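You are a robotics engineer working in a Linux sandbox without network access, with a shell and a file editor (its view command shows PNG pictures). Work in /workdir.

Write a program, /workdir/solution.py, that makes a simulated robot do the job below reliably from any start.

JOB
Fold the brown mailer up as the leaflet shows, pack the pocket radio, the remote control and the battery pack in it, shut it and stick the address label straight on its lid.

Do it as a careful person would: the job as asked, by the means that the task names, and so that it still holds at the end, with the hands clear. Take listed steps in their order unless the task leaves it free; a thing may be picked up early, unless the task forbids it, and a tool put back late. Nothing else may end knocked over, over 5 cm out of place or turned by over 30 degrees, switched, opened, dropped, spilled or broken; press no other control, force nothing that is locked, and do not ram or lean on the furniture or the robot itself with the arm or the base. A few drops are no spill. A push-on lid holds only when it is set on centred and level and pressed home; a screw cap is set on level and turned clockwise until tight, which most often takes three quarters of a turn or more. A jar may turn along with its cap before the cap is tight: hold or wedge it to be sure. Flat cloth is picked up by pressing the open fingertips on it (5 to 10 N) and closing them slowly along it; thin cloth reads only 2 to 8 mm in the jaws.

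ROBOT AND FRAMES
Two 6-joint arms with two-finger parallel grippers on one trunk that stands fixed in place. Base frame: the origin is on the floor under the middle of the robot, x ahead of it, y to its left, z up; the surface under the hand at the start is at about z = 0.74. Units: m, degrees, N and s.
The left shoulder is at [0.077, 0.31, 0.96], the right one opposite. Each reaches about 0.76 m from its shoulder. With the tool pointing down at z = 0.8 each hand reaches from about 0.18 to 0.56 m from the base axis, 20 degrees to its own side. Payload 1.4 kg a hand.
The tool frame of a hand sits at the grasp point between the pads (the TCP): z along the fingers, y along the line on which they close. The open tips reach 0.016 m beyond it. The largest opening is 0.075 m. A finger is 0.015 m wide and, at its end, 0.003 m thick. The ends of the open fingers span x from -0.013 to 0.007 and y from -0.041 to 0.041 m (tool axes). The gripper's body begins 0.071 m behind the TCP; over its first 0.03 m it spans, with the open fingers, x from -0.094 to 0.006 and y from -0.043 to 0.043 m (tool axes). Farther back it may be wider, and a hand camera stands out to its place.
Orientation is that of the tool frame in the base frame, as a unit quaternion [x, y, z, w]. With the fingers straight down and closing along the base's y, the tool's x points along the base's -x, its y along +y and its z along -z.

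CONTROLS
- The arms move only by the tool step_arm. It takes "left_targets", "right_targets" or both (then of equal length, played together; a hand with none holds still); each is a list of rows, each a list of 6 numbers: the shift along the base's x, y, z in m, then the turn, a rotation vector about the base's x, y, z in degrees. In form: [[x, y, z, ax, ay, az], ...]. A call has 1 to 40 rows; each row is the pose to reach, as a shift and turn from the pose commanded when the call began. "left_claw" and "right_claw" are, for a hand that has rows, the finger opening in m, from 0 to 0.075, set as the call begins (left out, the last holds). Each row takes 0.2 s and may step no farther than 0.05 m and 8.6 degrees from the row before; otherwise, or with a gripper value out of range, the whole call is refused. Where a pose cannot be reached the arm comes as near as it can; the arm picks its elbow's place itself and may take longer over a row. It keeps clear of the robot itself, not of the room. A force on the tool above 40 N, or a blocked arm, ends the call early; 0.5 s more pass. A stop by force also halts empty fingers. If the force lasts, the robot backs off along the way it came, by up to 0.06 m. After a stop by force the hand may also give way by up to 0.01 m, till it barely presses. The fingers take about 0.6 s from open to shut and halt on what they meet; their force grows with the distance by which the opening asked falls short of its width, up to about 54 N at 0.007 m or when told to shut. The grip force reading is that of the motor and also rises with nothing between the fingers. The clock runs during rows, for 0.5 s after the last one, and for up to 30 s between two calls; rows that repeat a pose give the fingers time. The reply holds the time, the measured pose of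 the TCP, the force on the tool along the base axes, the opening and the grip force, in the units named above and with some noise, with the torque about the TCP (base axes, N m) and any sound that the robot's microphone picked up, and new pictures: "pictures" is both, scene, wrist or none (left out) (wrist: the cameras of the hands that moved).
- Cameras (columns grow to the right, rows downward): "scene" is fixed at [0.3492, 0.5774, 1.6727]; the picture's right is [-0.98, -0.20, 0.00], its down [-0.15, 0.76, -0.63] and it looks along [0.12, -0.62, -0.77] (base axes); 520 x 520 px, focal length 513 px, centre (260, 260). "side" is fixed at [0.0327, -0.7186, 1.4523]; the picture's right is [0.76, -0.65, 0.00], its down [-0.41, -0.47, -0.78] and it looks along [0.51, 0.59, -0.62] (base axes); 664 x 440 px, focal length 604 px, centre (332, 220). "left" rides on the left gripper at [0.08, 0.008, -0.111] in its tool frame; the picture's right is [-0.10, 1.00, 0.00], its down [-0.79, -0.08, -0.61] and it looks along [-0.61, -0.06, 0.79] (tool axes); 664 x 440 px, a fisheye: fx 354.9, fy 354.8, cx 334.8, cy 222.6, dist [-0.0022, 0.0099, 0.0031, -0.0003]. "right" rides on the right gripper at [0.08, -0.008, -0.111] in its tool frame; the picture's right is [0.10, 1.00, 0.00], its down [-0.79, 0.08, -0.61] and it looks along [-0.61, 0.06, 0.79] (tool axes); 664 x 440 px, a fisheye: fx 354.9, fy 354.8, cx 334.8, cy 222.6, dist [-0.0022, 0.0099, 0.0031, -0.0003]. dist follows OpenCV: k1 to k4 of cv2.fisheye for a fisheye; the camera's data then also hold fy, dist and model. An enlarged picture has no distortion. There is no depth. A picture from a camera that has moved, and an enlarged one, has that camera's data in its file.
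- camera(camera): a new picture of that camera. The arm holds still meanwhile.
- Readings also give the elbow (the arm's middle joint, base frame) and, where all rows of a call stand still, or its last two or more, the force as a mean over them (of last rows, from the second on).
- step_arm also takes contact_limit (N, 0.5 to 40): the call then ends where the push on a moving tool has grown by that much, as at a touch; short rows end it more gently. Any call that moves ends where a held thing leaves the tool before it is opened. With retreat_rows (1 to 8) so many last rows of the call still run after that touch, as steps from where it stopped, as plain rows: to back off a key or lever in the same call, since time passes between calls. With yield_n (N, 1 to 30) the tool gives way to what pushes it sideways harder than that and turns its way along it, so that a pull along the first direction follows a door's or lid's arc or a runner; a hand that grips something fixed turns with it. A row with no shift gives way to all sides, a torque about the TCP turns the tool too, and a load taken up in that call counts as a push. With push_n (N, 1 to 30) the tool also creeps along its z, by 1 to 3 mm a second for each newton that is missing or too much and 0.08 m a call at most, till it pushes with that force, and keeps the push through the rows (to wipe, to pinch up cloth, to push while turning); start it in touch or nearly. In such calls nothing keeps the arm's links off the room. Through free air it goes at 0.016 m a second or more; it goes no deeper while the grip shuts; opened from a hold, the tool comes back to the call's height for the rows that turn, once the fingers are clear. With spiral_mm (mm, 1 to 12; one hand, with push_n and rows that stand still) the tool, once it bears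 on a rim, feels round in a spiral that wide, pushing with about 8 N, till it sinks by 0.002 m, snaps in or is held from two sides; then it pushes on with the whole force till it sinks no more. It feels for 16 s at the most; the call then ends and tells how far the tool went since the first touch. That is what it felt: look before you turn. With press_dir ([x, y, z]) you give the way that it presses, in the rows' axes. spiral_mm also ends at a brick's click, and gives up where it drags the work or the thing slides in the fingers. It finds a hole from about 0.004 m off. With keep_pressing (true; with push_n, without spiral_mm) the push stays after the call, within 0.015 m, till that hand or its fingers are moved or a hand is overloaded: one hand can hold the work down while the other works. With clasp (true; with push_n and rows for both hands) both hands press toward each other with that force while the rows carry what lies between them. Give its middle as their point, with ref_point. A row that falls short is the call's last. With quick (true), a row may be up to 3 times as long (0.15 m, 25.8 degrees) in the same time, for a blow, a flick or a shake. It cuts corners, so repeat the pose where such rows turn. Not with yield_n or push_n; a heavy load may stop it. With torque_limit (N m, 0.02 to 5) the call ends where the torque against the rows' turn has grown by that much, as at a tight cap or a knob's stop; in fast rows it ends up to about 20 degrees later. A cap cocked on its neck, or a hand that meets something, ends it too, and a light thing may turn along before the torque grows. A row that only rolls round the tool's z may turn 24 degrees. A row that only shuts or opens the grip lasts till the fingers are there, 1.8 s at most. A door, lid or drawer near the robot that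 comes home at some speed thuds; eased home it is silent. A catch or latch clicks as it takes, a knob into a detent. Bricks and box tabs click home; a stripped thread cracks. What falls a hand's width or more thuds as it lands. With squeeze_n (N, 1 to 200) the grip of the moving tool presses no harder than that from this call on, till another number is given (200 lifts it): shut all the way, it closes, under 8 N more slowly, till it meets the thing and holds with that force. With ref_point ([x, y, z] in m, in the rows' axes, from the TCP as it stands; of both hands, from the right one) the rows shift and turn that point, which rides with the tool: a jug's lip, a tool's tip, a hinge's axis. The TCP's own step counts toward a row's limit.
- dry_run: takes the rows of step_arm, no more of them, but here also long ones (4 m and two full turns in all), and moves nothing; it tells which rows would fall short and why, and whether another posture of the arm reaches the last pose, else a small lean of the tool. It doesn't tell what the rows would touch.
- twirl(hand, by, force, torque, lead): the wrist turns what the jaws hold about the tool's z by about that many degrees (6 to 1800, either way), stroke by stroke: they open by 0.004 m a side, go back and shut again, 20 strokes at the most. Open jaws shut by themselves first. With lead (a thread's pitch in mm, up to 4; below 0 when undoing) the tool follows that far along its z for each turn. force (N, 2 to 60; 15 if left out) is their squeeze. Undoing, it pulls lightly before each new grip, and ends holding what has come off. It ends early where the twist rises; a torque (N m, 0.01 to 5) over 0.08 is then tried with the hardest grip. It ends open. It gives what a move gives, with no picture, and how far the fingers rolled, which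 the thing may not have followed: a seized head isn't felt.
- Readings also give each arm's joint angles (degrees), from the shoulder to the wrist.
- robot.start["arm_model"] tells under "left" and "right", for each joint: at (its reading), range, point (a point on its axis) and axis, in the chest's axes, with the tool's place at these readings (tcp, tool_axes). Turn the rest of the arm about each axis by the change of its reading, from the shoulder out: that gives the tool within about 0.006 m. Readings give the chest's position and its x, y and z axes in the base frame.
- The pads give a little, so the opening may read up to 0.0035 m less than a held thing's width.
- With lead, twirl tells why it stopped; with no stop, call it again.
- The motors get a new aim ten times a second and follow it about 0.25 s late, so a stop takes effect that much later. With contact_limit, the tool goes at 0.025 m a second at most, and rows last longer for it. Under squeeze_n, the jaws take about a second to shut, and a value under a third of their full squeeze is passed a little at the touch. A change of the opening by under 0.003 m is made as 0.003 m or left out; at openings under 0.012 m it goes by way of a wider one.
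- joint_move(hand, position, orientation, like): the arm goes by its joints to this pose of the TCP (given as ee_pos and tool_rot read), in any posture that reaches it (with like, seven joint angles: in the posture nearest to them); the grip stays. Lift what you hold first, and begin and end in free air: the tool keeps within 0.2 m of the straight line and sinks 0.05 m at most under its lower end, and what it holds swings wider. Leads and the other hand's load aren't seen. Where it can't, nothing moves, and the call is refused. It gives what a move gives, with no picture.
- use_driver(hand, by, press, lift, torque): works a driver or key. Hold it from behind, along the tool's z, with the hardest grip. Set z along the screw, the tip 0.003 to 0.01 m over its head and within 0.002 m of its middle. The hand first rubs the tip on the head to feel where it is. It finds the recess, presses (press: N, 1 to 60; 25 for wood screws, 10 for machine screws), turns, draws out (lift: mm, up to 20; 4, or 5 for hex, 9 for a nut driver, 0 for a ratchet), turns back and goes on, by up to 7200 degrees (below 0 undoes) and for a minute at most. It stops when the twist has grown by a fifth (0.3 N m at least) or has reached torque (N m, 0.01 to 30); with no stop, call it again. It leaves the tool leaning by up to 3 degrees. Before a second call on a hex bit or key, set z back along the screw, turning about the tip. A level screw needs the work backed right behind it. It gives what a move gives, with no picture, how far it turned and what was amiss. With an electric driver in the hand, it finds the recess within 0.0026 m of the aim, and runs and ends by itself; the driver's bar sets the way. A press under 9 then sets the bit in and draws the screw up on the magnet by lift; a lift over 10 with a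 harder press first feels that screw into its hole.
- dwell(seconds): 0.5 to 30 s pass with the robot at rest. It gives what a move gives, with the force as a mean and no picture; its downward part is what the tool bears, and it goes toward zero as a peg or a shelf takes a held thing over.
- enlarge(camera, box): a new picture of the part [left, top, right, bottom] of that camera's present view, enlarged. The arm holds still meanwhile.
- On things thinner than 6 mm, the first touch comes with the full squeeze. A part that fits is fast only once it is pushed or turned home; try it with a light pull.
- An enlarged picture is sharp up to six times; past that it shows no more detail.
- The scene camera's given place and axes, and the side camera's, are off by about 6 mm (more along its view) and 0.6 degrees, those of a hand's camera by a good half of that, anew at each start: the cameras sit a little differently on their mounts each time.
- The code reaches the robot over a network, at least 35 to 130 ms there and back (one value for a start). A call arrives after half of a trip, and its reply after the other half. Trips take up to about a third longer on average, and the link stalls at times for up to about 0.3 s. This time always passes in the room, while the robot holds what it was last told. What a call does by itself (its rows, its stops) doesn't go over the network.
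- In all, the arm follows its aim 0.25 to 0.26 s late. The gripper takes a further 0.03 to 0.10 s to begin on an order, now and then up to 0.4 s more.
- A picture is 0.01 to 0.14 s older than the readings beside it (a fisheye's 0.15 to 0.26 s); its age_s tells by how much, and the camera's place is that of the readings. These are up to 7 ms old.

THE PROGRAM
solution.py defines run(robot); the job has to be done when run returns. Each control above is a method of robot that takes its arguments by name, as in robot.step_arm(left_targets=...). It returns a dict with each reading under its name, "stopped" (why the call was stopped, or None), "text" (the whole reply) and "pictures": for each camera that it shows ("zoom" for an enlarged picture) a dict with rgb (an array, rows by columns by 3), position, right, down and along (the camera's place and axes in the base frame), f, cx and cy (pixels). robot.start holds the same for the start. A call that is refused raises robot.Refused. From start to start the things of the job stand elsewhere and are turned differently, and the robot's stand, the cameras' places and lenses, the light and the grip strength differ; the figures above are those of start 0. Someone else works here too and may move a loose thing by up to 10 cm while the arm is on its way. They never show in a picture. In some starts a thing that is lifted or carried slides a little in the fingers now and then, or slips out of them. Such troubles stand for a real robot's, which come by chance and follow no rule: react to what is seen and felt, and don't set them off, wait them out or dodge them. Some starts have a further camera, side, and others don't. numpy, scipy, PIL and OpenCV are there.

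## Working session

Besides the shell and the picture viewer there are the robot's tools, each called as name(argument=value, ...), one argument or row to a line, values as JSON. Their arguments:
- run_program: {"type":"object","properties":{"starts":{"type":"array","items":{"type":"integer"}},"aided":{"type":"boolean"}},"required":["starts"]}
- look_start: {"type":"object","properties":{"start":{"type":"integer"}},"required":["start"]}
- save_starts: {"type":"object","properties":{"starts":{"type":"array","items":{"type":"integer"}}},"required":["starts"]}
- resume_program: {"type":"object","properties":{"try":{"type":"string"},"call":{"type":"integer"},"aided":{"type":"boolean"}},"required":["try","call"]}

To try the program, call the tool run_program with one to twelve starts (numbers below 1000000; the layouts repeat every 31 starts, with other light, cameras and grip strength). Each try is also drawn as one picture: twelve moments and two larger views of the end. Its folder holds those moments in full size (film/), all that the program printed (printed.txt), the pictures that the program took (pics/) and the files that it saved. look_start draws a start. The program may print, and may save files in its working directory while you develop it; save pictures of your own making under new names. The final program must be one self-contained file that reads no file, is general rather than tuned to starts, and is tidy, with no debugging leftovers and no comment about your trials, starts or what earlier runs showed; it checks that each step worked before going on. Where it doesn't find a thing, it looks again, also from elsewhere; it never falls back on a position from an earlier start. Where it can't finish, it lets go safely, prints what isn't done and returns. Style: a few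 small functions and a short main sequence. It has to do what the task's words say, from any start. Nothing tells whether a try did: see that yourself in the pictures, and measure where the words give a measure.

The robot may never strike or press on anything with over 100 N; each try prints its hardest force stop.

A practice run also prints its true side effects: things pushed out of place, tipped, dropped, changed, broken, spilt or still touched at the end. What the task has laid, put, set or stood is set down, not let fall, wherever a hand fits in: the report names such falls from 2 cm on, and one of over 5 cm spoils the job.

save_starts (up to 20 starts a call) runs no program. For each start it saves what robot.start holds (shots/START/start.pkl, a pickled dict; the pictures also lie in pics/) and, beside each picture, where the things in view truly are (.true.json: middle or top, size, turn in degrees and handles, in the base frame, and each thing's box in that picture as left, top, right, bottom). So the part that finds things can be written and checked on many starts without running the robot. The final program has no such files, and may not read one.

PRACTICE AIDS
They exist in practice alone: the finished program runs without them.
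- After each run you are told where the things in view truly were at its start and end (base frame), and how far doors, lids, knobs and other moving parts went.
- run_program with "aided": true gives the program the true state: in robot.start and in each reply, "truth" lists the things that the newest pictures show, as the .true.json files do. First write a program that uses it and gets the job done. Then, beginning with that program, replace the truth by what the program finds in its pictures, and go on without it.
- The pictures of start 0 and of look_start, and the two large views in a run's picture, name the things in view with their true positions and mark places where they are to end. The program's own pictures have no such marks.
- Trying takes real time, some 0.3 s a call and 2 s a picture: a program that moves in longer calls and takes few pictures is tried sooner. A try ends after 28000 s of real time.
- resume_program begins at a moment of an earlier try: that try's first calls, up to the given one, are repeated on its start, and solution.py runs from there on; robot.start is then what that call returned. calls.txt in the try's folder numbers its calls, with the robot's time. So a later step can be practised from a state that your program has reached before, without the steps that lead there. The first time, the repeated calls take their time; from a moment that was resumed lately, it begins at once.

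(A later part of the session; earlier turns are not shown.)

```bash
cd /workdir; cat exp/s1.py; cat exp/s2.py
```

```text
def drag(b,c,yaw):
    W=b.W; HL=dict(z=tilt(20,50)); HR=dict(z=tilt(20,130))
    b.go(left=[W((-120,0,120),**HL)],right=[W((120,0,120),**HR)],left_claw=0,right_claw=0)
    b.go(left=[W((-120,0,15),**HL)],right=[W((120,0,15),**HR)])
    b.go(left=[W((-120,0,2),**HL),W((-120,0,2),F=(0,0,-6),**HL)],right=[W((120,0,2),**HR),W((120,0,2),F=(0,0,-6),**HR)],step=.005)
    b.c=np.array([*c,.74]); b.M=rv([0,0,yaw])
    b.go(left=[W((-120,0,2),F=(0,0,-6),**HL)],right=[W((120,0,2),F=(0,0,-6),**HR)],step=.006,hold=1); b.show('left'); b.show('right')
    b.go(left=[W((-120,0,2),**HL),W((-120,0,100),**HL)],right=[W((120,0,2),**HR),W((120,0,100),**HR)])
    b.locate()
def press(b,h,pos,N=20,**H):
    x,y,z=pos
    b.go(**{h:[b.W((x,y,110),**H),b.W((x,y,z+12),**H)],h+'_claw':0})
    b.go(**{h:[b.W(pos,**H),b.W(pos,F=(0,0,-N),**H)]},step=.005)
def ori(roll,pitch,y):
    """box-frame axes: start straight down with closing axis y, pitch about y's line, then lean along it"""
    R=frame((0,0,-1),y); R=R@rv([roll,0,0])@rv([0,pitch,0]); return dict(z=R[:,2],y=R[:,1])
def peek(b,h,tag='',box=(230,150,430,300),f=(0,0,0)):
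    r=b.r.enlarge(camera=h,box=list(box)); o=''
    for t in r.get('truth',[]):
        if 'now' in t and abs(t['now'])>.6: o+=' %s=%.0f'%(''.join(w[:1] if w in('left','right') else w[:2] for w in t['name'].split()[2:]),t['now'])
    p,R=b.pose(h); print(tag,'tip',np.round(b.M.T@((p-b.c)*1e3+R@f),1),'rot',np.round(Rot.from_matrix(b.M.T@R@b.aim[h][1].T@b.M).as_rotvec(degrees=True),1),'F',np.round(b.M.T@b.last[h+'_ft_force']),o)

def tip(b,h,f=(0,0,0)):
    p,R=b.pose(h); return b.M.T@((p-b.c)*1e3+R@f)
def angles(b,cam,box=(130,50,530,350)):
    r=b.r.enlarge(camera=cam,box=list(box))
    return ' '.join('%s=%.0f'%(''.join(w[:1] if w in('left','right') else w[:2] for w in t['name'].split()[2:]),t['now']) for t in r.get('truth',[]) if 'now' in t and abs(t['now'])>.6)
def hold(b,h,xy,N=12,**H):
    x,y=xy
    b.go(**{h:[b.W((x,y,110),**H),b.W((x,y,18),**H)],h+'_claw':0})
    b.go(**{h:[b.W((x,y,1),**H)]},step=.005); z=tip(b,h)[2]
    b.go(**{h:[b.W((x,y,z),F=(0,0,-N),**H)]}); print('hold',np.round(tip(b,h),1),np.round(b.M.T@b.last[h+'_ft_force']))
def pinch_roll(b,h,hinge,out,L,pitch,sy,N=20,sq=14,top=36,gap=3,share=.5,see=True):
    W=b.W; out=np.array([*out,0.]); ax=np.cross(out,[0,0,1]); f=np.array([0,-sy*37.5,0])
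    def H(t,f=f): R=rv(ax*t)@frame((0,0,-1),out*sy)@rv([0,pitch,0]); return dict(z=R[:,2],y=R[:,1],f=f)
    p=np.array([*hinge,0.])+out*(L+gap-75); up=np.array([0,0,1.]); T=-ax*N*share*.075
    b.go(**{h:[W(p+up*50,**H(-2)),W(p+up*16,**H(-2))],h+'_claw':.075})
    b.go(**{h:[W(p+up*2,**H(-2))]},step=.005); z=tip(b,h,f)[2]; p=p+up*z
    b.go(**{h:[W(p,F=(0,0,-N),T=T,**H(-2))]}); o=[round(tip(b,h,f)[2],1),round(tip(b,h,-f)[2],1)]
    r=b.go(**{h:[W(p,F=(0,0,-N),T=T,**H(-2,f*.95))]*2,h+'_claw':(L-14)/1e3},squeeze_n=sq,hold=3); op=r[h+'_opening']*1e3; g=f*op/75; o+=[op]
    p=tip(b,h,g); t0=-2
    for t in sorted({10,top}):
        r=b.go(**{h:[W(p,F=(0,0,-N),T=ax*0,**H(t0,g))]*(t0<0)+[W(p,F=(0,0,-N),T=ax*.2,**H(u,g)) for u in np.linspace(t0,t,int(abs(t-t0)/2)+1)]},step=.004); t0=t
        ok=r[h+'_opening']*1e3>L-10; o+=[t,r[h+'_opening']*1e3,angles(b,h,(180,120,480,330)) if see else '']
        if not ok: break
    b.go(**{h:[W(p,**H(t,g))],h+'_claw':.075},hold=2)
    b.go(**{h:[W(p+up*25+out*10,**H(t,g)),W(p+up*60+out*10,**H(t/3,g))]}); print((pitch,N,sq,share),*o); return ok
def regrip(b,h,hinge,out,pitch,sy,th,top,N=18,sq=12):
    """wall rests at th; inner finger on the base, roll again"""
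    W=b.W; out=np.array([*out,0.]); ax=np.cross(out,[0,0,1]); f=np.array([0,-sy*37.5,0]); up=np.array([0,0,1.])
    def H(t,f=f): R=rv(ax*t)@frame((0,0,-1),out*sy)@rv([0,pitch,0]); return dict(z=R[:,2],y=R[:,1],f=f)
    p=np.array([*hinge,0.])-out*(75-67.5*cd(th)-7)
    b.go(**{h:[W(p+up*70,**H(2)),W(p+up*16,**H(2))],h+'_claw':.075})
    b.go(**{h:[W(p+up*2,**H(2))]},step=.005); p=p+up*tip(b,h,f)[2]
    b.go(**{h:[W(p,F=(0,0,-N),**H(2))]})
    r=b.go(**{h:[W(p,F=(0,0,-N),**H(2,f*.9))]*2,h+'_claw':.05},squeeze_n=sq,hold=3); op=r[h+'_opening']*1e3; g=f*op/75; print('regrip',op,angles(b,h))
    p=tip(b,h,g)
    r=b.go(**{h:[W(p,F=(0,0,-N),T=ax*.25,**H(u,g)) for u in np.linspace(2,top,int(top/3)+1)]},step=.006); print('  ',r[h+'_opening'],angles(b,h))
    b.go(**{h:[W(p,**H(top,g))],h+'_claw':.075},hold=2)
    b.go(**{h:[W(p+up*30+out*5,**H(top/2,g)),W(p+up*70,**H(0,g))]}); print('  rest',angles(b,h))
def rise(b,h,hinge,out,L,pitch,sy,th,end=84,u=6,sq=25,N=4):
    """wall rests at th: outer pad on its edge, close while following the arc"""
    W=b.W; out=np.array([*out,0.]); ax=np.cross(out,[0,0,1]); up=np.array([0,0,1.]); c=np.array([*hinge,1.3])
    R=rv(-ax*u)@frame((0,0,-1),out*sy)@rv([0,pitch,0]); back=rv(-ax*u)@up; inw=rv(-ax*u)@-out
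    low=2+6*abs(sd(pitch)); ov=L*sd(th)+1.3-low
    w=lambda t:max(3,ov/np.tan(np.radians(t+u))+3)
    P=lambda t,g,w_:W(c+L*(out*cd(t)+up*sd(t))-back*ov+inw*(w_/2-g),z=R[:,2],y=R[:,1],F=(0,0,-N*(t>th)))
    w0=min(75,w(th)+12); p,Q,F=P(th,5,w0)
    b.go(**{h:[(p+[0,0,.06],Q,F),(p+[0,0,.015],Q,F)],h+'_claw':w0/1e3}); b.go(**{h:[(p,Q,F)]},step=.005); print('rise',round(ov),round(w0),np.round(tip(b,h,(0,sy*w0/2,0))),angles(b,h))
    r=b.go(**{h:[P(th,0,w(th))],h+'_claw':0},squeeze_n=sq,hold=3); print('  ',r[h+'_opening'],np.round(tip(b,h)),angles(b,h))
    for T in np.array_split(np.arange(th+4,end+1,4),4):
        r=b.go(**{h:[P(t,0,w(t)) for t in T]},step=.006); print('  ',T[-1],r[h+'_opening'],np.round(tip(b,h)),np.round(b.M.T@r[h+'_ft_force']),angles(b,h))
    return R
def overbend(b,h,hinge,out,pitch,sy,th,top,r=18,u=10,N=6):
    W=b.W; out=np.array([*out,0.]); ax=np.cross(out,[0,0,1]); up=np.array([0,0,1.]); c=np.array([*hinge,1.3])
    def P(t,r=r,F=0,T=0,d=0): R=rv(ax*(t-90))@frame((0,0,-1),out*sy)@rv([0,pitch,0]); return W(c+r*(out*cd(t)+up*sd(t))+out*d,z=R[:,2],y=R[:,1],F=(0,0,-F),T=ax*T)
    t0=90-u; d=67.5*sd(t0-th)/2
    b.go(**{h:[P(t0,75,d=d),P(t0,d=d)],h+'_claw':.07},step=.015)
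    r_=b.go(**{h:[P(t0,d=d/2),P(t0),P(t0,F=N)],h+'_claw':0},squeeze_n=60,hold=3); print('over',r_[h+'_opening'],np.round(tip(b,h)),angles(b,h))
    r_=b.go(**{h:[P(t,F=N,T=.3) for t in np.linspace(t0,top,12)]}); print('  ',r_[h+'_opening'],np.round(tip(b,h)),angles(b,h))
    b.go(**{h:[P(t) for t in np.linspace(top,top-36,7)]}); b.go(**{h:[P(top-36)],h+'_claw':.04},hold=2); b.go(**{h:[P(top-36,90)]},step=.015); print('  rest',angles(b,h))
UP=np.array([0,0,1.])
class Wall:
    def __init__(s,b,h,hinge,out,L,pitch,sy,K=.41):
        s.b,s.h,s.L,s.pitch,s.sy,s.K=b,h,L,pitch,sy,K; s.out=np.array([*out,0.]); s.ax=np.cross(s.out,UP); s.c=np.array([*hinge,1.3]); s.o='left' if h=='right' else 'right'
    def d(s,t): return s.out*cd(t)+UP*sd(t)
    def n(s,t): return s.out*sd(t)-UP*cd(t)
    def M(s,t): return s.K*np.radians(.42*t+9.3)
    def H(s,rho,pitch=None): R=rv(s.ax*rho)@frame((0,0,-1),s.out*s.sy)@rv([0,s.pitch if pitch is None else pitch,0]); return dict(z=R[:,2],y=R[:,1])
    def rise(s,th,u=15,end=75):
        b,h,L,c,d,n=s.b,s.h,s.L,s.c,s.d,s.n; W=b.W
        ov=(L*sd(th)+1.3-6-6*abs(sd(s.pitch)))/cd(u); w=lambda t:max(3,ov/np.tan(np.radians(t+u))+3)
        P=lambda t,g,w_:W(c+L*d(t)-d(90-u)*ov-n(90-u)*(w_/2-g),F=(0,0,-3*(t>th)),**s.H(-u))
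        w0=min(75,w(th)+18); p,Q,F=P(th,9,w0); bk=b.M@d(90-u)
        b.go(**{h:[(p+bk*.025+[0,0,.03],Q,F),(p+bk*.02,Q,F)],h+'_claw':w0/1e3}); b.go(**{h:[(p,Q,F)]},step=.005)
        r=b.go(**{h:[P(th,0,w(th))],h+'_claw':0},squeeze_n=25,hold=3)
        r=b.go(**{h:[P(t,0,w(t)) for t in np.arange(th+4,50,4)]},step=.006); print('rise',r[h+'_opening'],np.round(tip(b,h)),angles(b,h))
        r=b.go(**{h:[P(t,0,w(t)) for t in np.arange(52,end+1,4)],h+'_claw':0},squeeze_n=200,step=.006,hold=2); print('  ',r[h+'_opening'],np.round(tip(b,h)),angles(b,h))
        s.r=min(L-8,(tip(b,h)[2]-1.3)/sd(end))
    def push(s,t0,top=170,rr=52,pitch=None,w=34,k0=1):
        b,h,L,c,d,n,o=s.b,s.h,s.L,s.c,s.d,s.n,s.o; W=b.W; f=(0,s.sy*w/2,0)
        push=lambda t:-n(t)*s.M(t)/(rr/1e3)
        O=lambda t,rho,k=1:W(c+rr*d(t)+n(t)*(1.3+max(0,(L-rr)*sd(90+rho-t))),f=f,F=push(t)*k,**s.H(rho,pitch))
        p,Q,F=b.aim[o]; A=lambda t,k=1:(p,Q,F+np.r_[b.M@(-push(t)*k*[1,1,0]*.6),0,0,0])
        r=b.go(**{h:[O(t0,0)],o:[A(t0)],h+'_claw':w/1e3},hold=1); print('open',np.round(tip(b,h,f)),angles(b,h))
        for T in (np.arange(t0+5,121,6),np.arange(122,top+1,6)):
            r=b.go(**{h:[O(t,0) for t in T],o:[A(t) for t in T]},hold=1); print(T[-1],np.round(tip(b,h,f)),np.round(tip(b,o)),np.round(r[h+'_ft_force']),angles(b,h))
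        T=np.linspace(top,76,16); k=lambda t:max(0,(t-88)/(top-88))
        r=b.go(**{h:[O(t,0,k(t)) for t in T],o:[A(t,k(t)) for t in T]})
        b.go(**{h:[W(c+rr*d(76)+UP*50,f=f,**s.H(0,pitch))]}); print('rest',angles(b,h))
def unhold(b,h,dz=.06):
    p,Q,F=b.aim[h]; b.go(**{h:[(p,Q,F*0),(p+[0,0,dz],Q,F*0)]})
def grab_front(b,h,X=45,th=81,to=88,r=32,pitch=-35,N=6):
    s=-1 if h=='left' else 1; w=Wall(b,h,(s*X,-54),(0,-1),67.5,pitch,s); W=b.W
    P=lambda t,r,F=0:W(w.c+r*w.d(t),F=(0,0,-F),**w.H(t-90))
    b.go(**{h:[P(th,105),P(th,r)],h+'_claw':.035},step=.02); b.go(**{h:[P(th,r)],h+'_claw':0},squeeze_n=200,hold=3)
    r_=b.go(**{h:[P(to,r,N)]},hold=1); print('grab',r_[h+'_opening'],np.round(tip(b,h)),angles(b,h)); return w
def front_ear(b,h,th,e0,gaps,z=34,pitch=-35):
    s=-1 if h=='left' else 1; w=Wall(b,h,(s*95,-54),(0,-1),67.5,pitch,s); W=b.W; H=w.H(th-90); X=np.array([s,0,0.]); I=-w.n(th)
    def P(x,y,op,z=z): return W(w.c+w.d(th)*z+X*x+I*y,f=(0,-s*op/2,0),**H)
    arc=lambda e:(30*cd(e)+13*sd(e),30*sd(e)-9*cd(e))
    b.go(**{h:[P(*arc(e0-30),60,100),P(*arc(e0-30),60)],h+'_claw':.06})
    b.go(**{h:[P(*arc(e),60) for e in np.arange(e0-15,121,15)]+[P(-16,30,60)]},step=.012); print('ear',np.round(tip(b,h)),angles(b,h))
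    for g in gaps:
        r=b.go(**{h:[P(-16,g-2,g)],h+'_claw':g/1e3},hold=3,squeeze_n=25); print(' ',g,r[h+'_opening'],angles(b,h))
        b.go(**{h:[P(-16,30,60),P(16,34,60)],h+'_claw':.06},step=.012,hold=1); print('  rest',angles(b,h))
        if g!=gaps[-1]: b.go(**{h:[P(-16,30,60)]},step=.012)
    b.go(**{h:[P(16,34,60,100)]})
def ear_push(b,h,sy,th,e0,e1,z=34,pitch=-35,rr=30):
    s=-1 if h=='left' else 1; w=Wall(b,h,(s*95,sy*54),(0,sy),67.5,pitch,-s*sy); W=b.W; H=w.H(th-90); X=np.array([s,0,0.]); I=-w.n(th)
    arc=lambda e:(rr*cd(e)+13*sd(e),rr*sd(e)-9*cd(e))
    P=lambda e,z=z,F=0:W(w.c+w.d(th)*z+X*arc(e)[0]+I*arc(e)[1],F=F*(I*cd(e)-X*sd(e)),**H)
    b.go(**{h:[P(e0-30,100),P(e0-30)],h+'_claw':0})
    b.go(**{h:[P(e,F=2) for e in np.linspace(e0-15,e1,12)]},step=.012,hold=1); print('ear',np.round(tip(b,h)),angles(b,h))
    b.go(**{h:[P(e) for e in np.linspace(e1,65,6)]+[P(60,100)]},step=.012); print('  rest',angles(b,h))
def side_wall(b,h,pitch=-20,Y=0,rr=43,lift=50,sq=8):
    s=-1 if h=='left' else 1; o='left' if h=='right' else 'right'; W=b.W
    def H(lean): R=rv([0,s*lean,0])@frame((0,0,-1),(-1,0,0))@rv([0,pitch,0]); return dict(z=R[:,2],y=R[:,1])
    def P(x,z,lean,w=0,F=(0,0)): return W((s*x,Y,z),f=(0,s*w/2,0),F=(s*F[0],0,F[1]),**H(lean))
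    d=lambda t:np.array([cd(t),sd(t)]); n=lambda t:np.array([sd(t),-cd(t)])
    pt=lambda a,be:np.array([98.3,1.3])+68*d(a)+6.8*d(a+be/2)+rr*d(a+be)+n(a+be)*2
    p,Q,F=b.aim[o]; b.go(**{o:[(p+[0,0,lift/1e3],Q,F*0)],h:[P(275,110,20),P(265,40,40)],h+'_claw':0})
    b.go(**{h:[P(245,14,40),P(218,14,40)]},step=.015); print('under',np.round(tip(b,h)),angles(b,h))
    b.go(**{o:[(p,Q,F*0),(p,Q,F)],h:[P(*pt(10,0),40),P(*pt(20,4),40)]},step=.01); print('hook',np.round(tip(b,h)),angles(b,h))
    b.go(**{h:[P(*pt(a,be),40-a/6,F=-1.5*n(a+be)) for a,be in ((30,8),(40,12),(50,17),(60,22),(70,28),(80,35),(88,45))]},step=.015); print('up',np.round(tip(b,h)),angles(b,h))
    b.go(**{h:[P(*pt(88,45),25,70,F=-1.5*n(133))],h+'_claw':.07},step=.012,hold=1)
    b.go(**{h:[P(*pt(90,be),25,70,F=-2*n(80+be)) for be in (55,65,75,85,95,105)]},step=.012); print('over',np.round(tip(b,h,(0,s*35,0))),angles(b,h))
    for B in ((110,120,130),(140,150,160),(170,180,180)):
        way=[]
        for be in B:
            x,z=pt(90,be); lean=min(25,.35*(180-be)); way.append(P(x,z,lean,(99.6-x)/cd(lean),F=(0,-3)))
        r=b.go(**{h:way,h+'_claw':0},squeeze_n=sq,step=.006,hold=2); print(B[-1],r[h+'_opening'],np.round(tip(b,h)),angles(b,h))
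    r=b.go(**{h:way[-1:],h+'_claw':0},squeeze_n=40,hold=4); print('sq',r[h+'_opening'],np.round(tip(b,h)),angles(b,h))
    b.go(**{h:[P(95,pt(90,180)[1],0)],h+'_claw':.04},hold=2); b.go(**{h:[P(95,110,0)]}); print('rest',angles(b,h))
def allang(b,tag=''):
    D={}
    for c in ('side','scene'):
        for t in zoom(b,c,b.P(0,40,40),.2).get('truth',[]):
            if 'now' in t and abs(t['now'])>1.5: D[''.join(w[:1] if w in('left','right') else w[:2] for w in t['name'].split()[2:])]=round(t['now'])
            elif t['name']=='brown mailer': D['M']=(*map(int,np.round(b.M.T@(t['centre']-b.c)*1e3)),t['yaw'],t['tilt'])
    print(tag,' '.join(f'{k}={v}' for k,v in D.items()))
def back_ear(b,h,th,top=143,rr=37,z=27,wait=8):
    s=-1 if h=='left' else 1; d=np.array([0,cd(th),sd(th)]); I=np.array([0,-sd(th),cd(th)]); X=np.array([s,0,0.])
    def P(e,off=6,r=rr,F=0,up=0):
        be=np.interp(e,[0,40,80,110,140],[175,165,135,118,108]); n=I*cd(e)-X*sd(e)
        return b.W(np.array([s*95,54,1.3+up])+d*z+(X*cd(e)+I*sd(e))*r-n*off,z=tilt(55,90+s*(be-90)),y=(-1,0,0),F=F*n)
    b.go(**{h:[P(0,20,110,up=60),P(0,20,85,up=10),P(0,20)],h+'_claw':0}); print('behind',np.round(tip(b,h)),angles(b,h))
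    b.go(**{h:[P(e,F=2.5) for e in range(0,81,10)]},step=.012); print('ear',np.round(tip(b,h)),angles(b,h))
    b.go(**{h:[P(e,4,F=4) for e in np.linspace(90,top,6)]},step=.012,hold=wait); print('ear',np.round(tip(b,h)),angles(b,h)); allang(b)
    b.go(**{h:[P(e) for e in np.linspace(top,65,6)]+[P(60,20,60,up=30)]},step=.012); allang(b,'rest')
def sw(b,cam,side):
    r=b.r.enlarge(camera=cam,box=[60,20,600,400]); D={t['name'][13:]:t['now'] for t in r.get('truth',[]) if 'now' in t}
    A=[D.get(k) for k in (side+' outer wall',side+' wall top',side+' inner wall',side+' front ear',side+' back ear','front wall','back wall')]
    if None in A[:3]: return A
    o,t,i=np.cumsum(A[:3]); return A,round(98.3+68*cd(o)+6.8*cd(t)+69.3*cd(i),1).item(),round(1.3+68*sd(o)+6.8*sd(t)+69.3*sd(i),1).item()
def side_wall(b,h,pitch=-25,Y=0,rr=43,lift=60,sq=8):
    s=-1 if h=='left' else 1; o='left' if h=='right' else 'right'; W=b.W
    def H(lean): R=rv([0,s*lean,0])@frame((0,0,-1),(-1,0,0))@rv([0,pitch,0]); return dict(z=R[:,2],y=R[:,1])
    def P(x,z,lean,w=0,F=(0,0)): return W((s*x,Y,z),f=(0,s*w/2,0),F=(s*F[0],0,F[1]),**H(lean))
    d=lambda t:np.array([cd(t),sd(t)]); n=lambda t:np.array([sd(t),-cd(t)])
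    pt=lambda a,be:np.array([98.3,1.3])+68*d(a)+6.8*d(a+be/2)+rr*d(a+be)+n(a+be)*2
    p,Q,F=b.aim[o]; b.go(**{o:[(p+[0,0,lift/1e3],Q,F*0)],h:[P(275,110,30),P(275,50,45)],h+'_claw':0}); allang(b,'lifted')
    b.go(**{h:[P(250,28,45),P(212,28,45)]},step=.015); print('under',np.round(tip(b,h)),*sw(b,h,h))
    b.go(**{o:[(p,Q,F*0),(p,Q,F)],h:[P(*pt(14,0),45),P(*pt(20,4),42)]},step=.01); print('hook',np.round(tip(b,h)),*sw(b,h,h))
    b.go(**{h:[P(*pt(a,be),40-a/6,F=-1.5*n(a+be)) for a,be in ((30,8),(40,12),(50,17),(60,22),(70,28),(80,35),(88,45))]},step=.015); print('up',np.round(tip(b,h)),*sw(b,h,h))
    b.go(**{h:[P(*pt(88,45),25,70,F=-1.5*n(133))],h+'_claw':.07},step=.012,hold=1)
    b.go(**{h:[P(*pt(90,be),25,70,F=-2*n(80+be)) for be in (55,65,75,85,95,105)]},step=.012); print('over',np.round(tip(b,h,(0,s*35,0))),*sw(b,h,h))
    for B in ((110,120,130),(140,150,160),(170,180,180)):
        way=[]
        for be in B:
            x,z=pt(90,be); lean=min(25,.35*(180-be)); way.append(P(x,z,lean,(99.6-x)/cd(lean),F=(0,-3)))
        r=b.go(**{h:way,h+'_claw':0},squeeze_n=sq,step=.006,hold=2); print(B[-1],r[h+'_opening'],np.round(tip(b,h)),*sw(b,h,h))
    return P
def side_wall(b,h,G,pitch=-28,Y=-15,lift=55,sq=8):
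    s=-1 if h=='left' else 1; o='left' if h=='right' else 'right'; W=b.W
    def H(lean): R=rv([0,s*lean,0])@frame((0,0,-1),(-1,0,0))@rv([0,pitch,0]); return dict(z=R[:,2],y=R[:,1])
    def P(x,z,lean,w=0,F=(0,0),Y=Y): return W((s*x,Y,z),f=(0,s*w/2,0),F=(s*F[0],0,F[1]),**H(lean))
    show=lambda tag,w=0:print(tag,b.last[h+'_opening'],np.round(tip(b,h,(0,s*w/2,0))),*sw(b,h,h))
    p,Q,F=G(74,8); b.go(**{o:[(p,Q,F*0),(p+[0,0,lift/1e3],Q,F*0)],h:[P(275,110,30),P(270,50,50,Y=-32)],h+'_claw':0})
    b.go(**{h:[P(250,25,50,Y=-32),P(215,18,50,Y=-32)]},step=.015); show('under')
    b.go(**{o:[(p,Q,F*0),(p,Q,F)],h:[P(213,32,50,Y=-25),P(205,55,50)]},step=.01); show('hook')
    b.go(**{h:[P(182,85,50),P(140,92,50,F=(-1.5,0))]},step=.015); show('65')
    b.go(**{h:[P(102,92,50,F=(-2,0))]},step=.012); show('90')
    b.go(**{h:[P(102,92,50,70,F=(-2,0))],o:[G(90,10)],h+'_claw':.07},step=.012,hold=1); show('open',70)
    b.go(**{h:[P(101,38,50,-70,F=(-4,0))]},step=.012); show('in',70)
    b.go(**{h:[P(101,35,l,-70,F=(-2,-2)) for l in (40,30,20)]},step=.012); show('turn',70)
    r=b.go(**{h:[P(101,z,l,-w,F=(0,-3)) for z,l,w in ((34,15,55),(32,10,40),(30,5,25),(28,0,10))],h+'_claw':0},squeeze_n=sq,step=.005,hold=3); show('shut')
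    return P
def SP(b,h,pitch=-28,Y=-15):
    s=-1 if h=='left' else 1
    def P(x,z,lean,w=0,F=(0,0),Y=Y):
        R=rv([0,s*lean,0])@frame((0,0,-1),(-1,0,0))@rv([0,pitch,0]); return b.W((s*x,Y,z),f=(0,s*w/2,0),F=(s*F[0],0,F[1]),z=R[:,2],y=R[:,1])
    return P,lambda tag,w=0:print(tag,b.last[h+'_opening'],np.round(tip(b,h,(0,s*w/2,0))),*sw(b,h,h))
def outer_up(b,h,G,lift=50):
    o='left' if h=='right' else 'right'; P,show=SP(b,h)
    p,Q,F=G(83,8); b.go(**{o:[(p,Q,F*0),(p+[0,0,lift/1e3],Q,F*0)],h:[P(275,120,30),P(270,55,50,Y=-25)],h+'_claw':0})
    b.go(**{h:[P(250,27,50,Y=-25),P(215,20,50,Y=-25)]},step=.015); show('under')
    b.go(**{o:[(p,Q,F*0),(p,Q,F)],h:[P(213,32,50,Y=-20),P(205,55,50)]},step=.01)
    b.go(**{h:[P(182,85,50),P(140,92,50,F=(-1.5,0)),P(100,85,50,F=(-2,0))]},step=.015,hold=12); show('90')
    b.go(**{h:[P(140,90,50),P(190,70,50),P(235,110,45),P(220,170,35)]},step=.02); show('rest')
def holder(b,h,X,r=30,pitch=-35):
    s=-1 if h=='left' else 1; w=Wall(b,h,(X,-54),(0,-1),67.5,pitch,s)
    return lambda t,F:b.W(w.c+r*w.d(t),F=(0,0,-F),T=w.ax*w.K*np.radians(t-87),**w.H(t-90))
def letgo(b,h,up=.08,w=.03):
    p,Q,F=b.aim[h]; b.go(**{h:[(p,Q,F*0)],h+'_claw':w},hold=2); b.go(**{h:[(p+[0,0,up],Q,F*0)]})
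def ear_holder(b,h,a=33,hh=38):
    s=-1 if h=='left' else 1
    def E(th,F=0,out=0,X=97):
        d=np.array([0,cd(th),sd(th)]); I=np.array([0,-sd(th),cd(th)]); R=frame((0,0,-1),(-1,0,0))@rv([0,39-th,0])
        return b.W(np.array([s*X,54,1.3])+d*hh+I*a-R[:,2]*out,z=R[:,2],y=R[:,1],F=(0,0,-F))
    return E
def roll(b,h,mid=None,sq=8):
    P,show=SP(b,h)
    b.go(**{h:[P(235,165,35),P(250,100,45),P(240,55,50),P(195,50,50),P(180,85,50)],h+'_claw':0})
    b.go(**{h:[P(140,95,50,F=(-1.5,0)),P(102,105,50,F=(-2,0))]},step=.012); show('90')
    b.go(**{h:[P(102,105,50,70,F=(-2,0))],h+'_claw':.07},**(mid or {}),step=.012,hold=1); show('open',70)
    def A(be,F=2):
        x,z=92+45*cd(90+be),70+45*sd(90+be); l=np.interp(be,[50,90,120,150,180],[50,35,22,10,0]); x=min(x,89); w=min(70,(100-x)/cd(l)); return P(x,z,l,w,F=(-F*cd(be),-F*sd(be)-1))
    b.go(**{h:[P(80,104,50,70,F=(-2,0)),A(55)]},step=.012); show('in',70)
    b.go(**{h:[A(70),A(85),A(100)],h+'_claw':.06},step=.012); show('turn',60)
    for B in ((110,120,130),(140,150,160),(170,180,180)):
        r=b.go(**{h:[A(x,0) for x in B],h+'_claw':0},squeeze_n=sq,step=.006,hold=2); show(B[-1])
    return P,show
```

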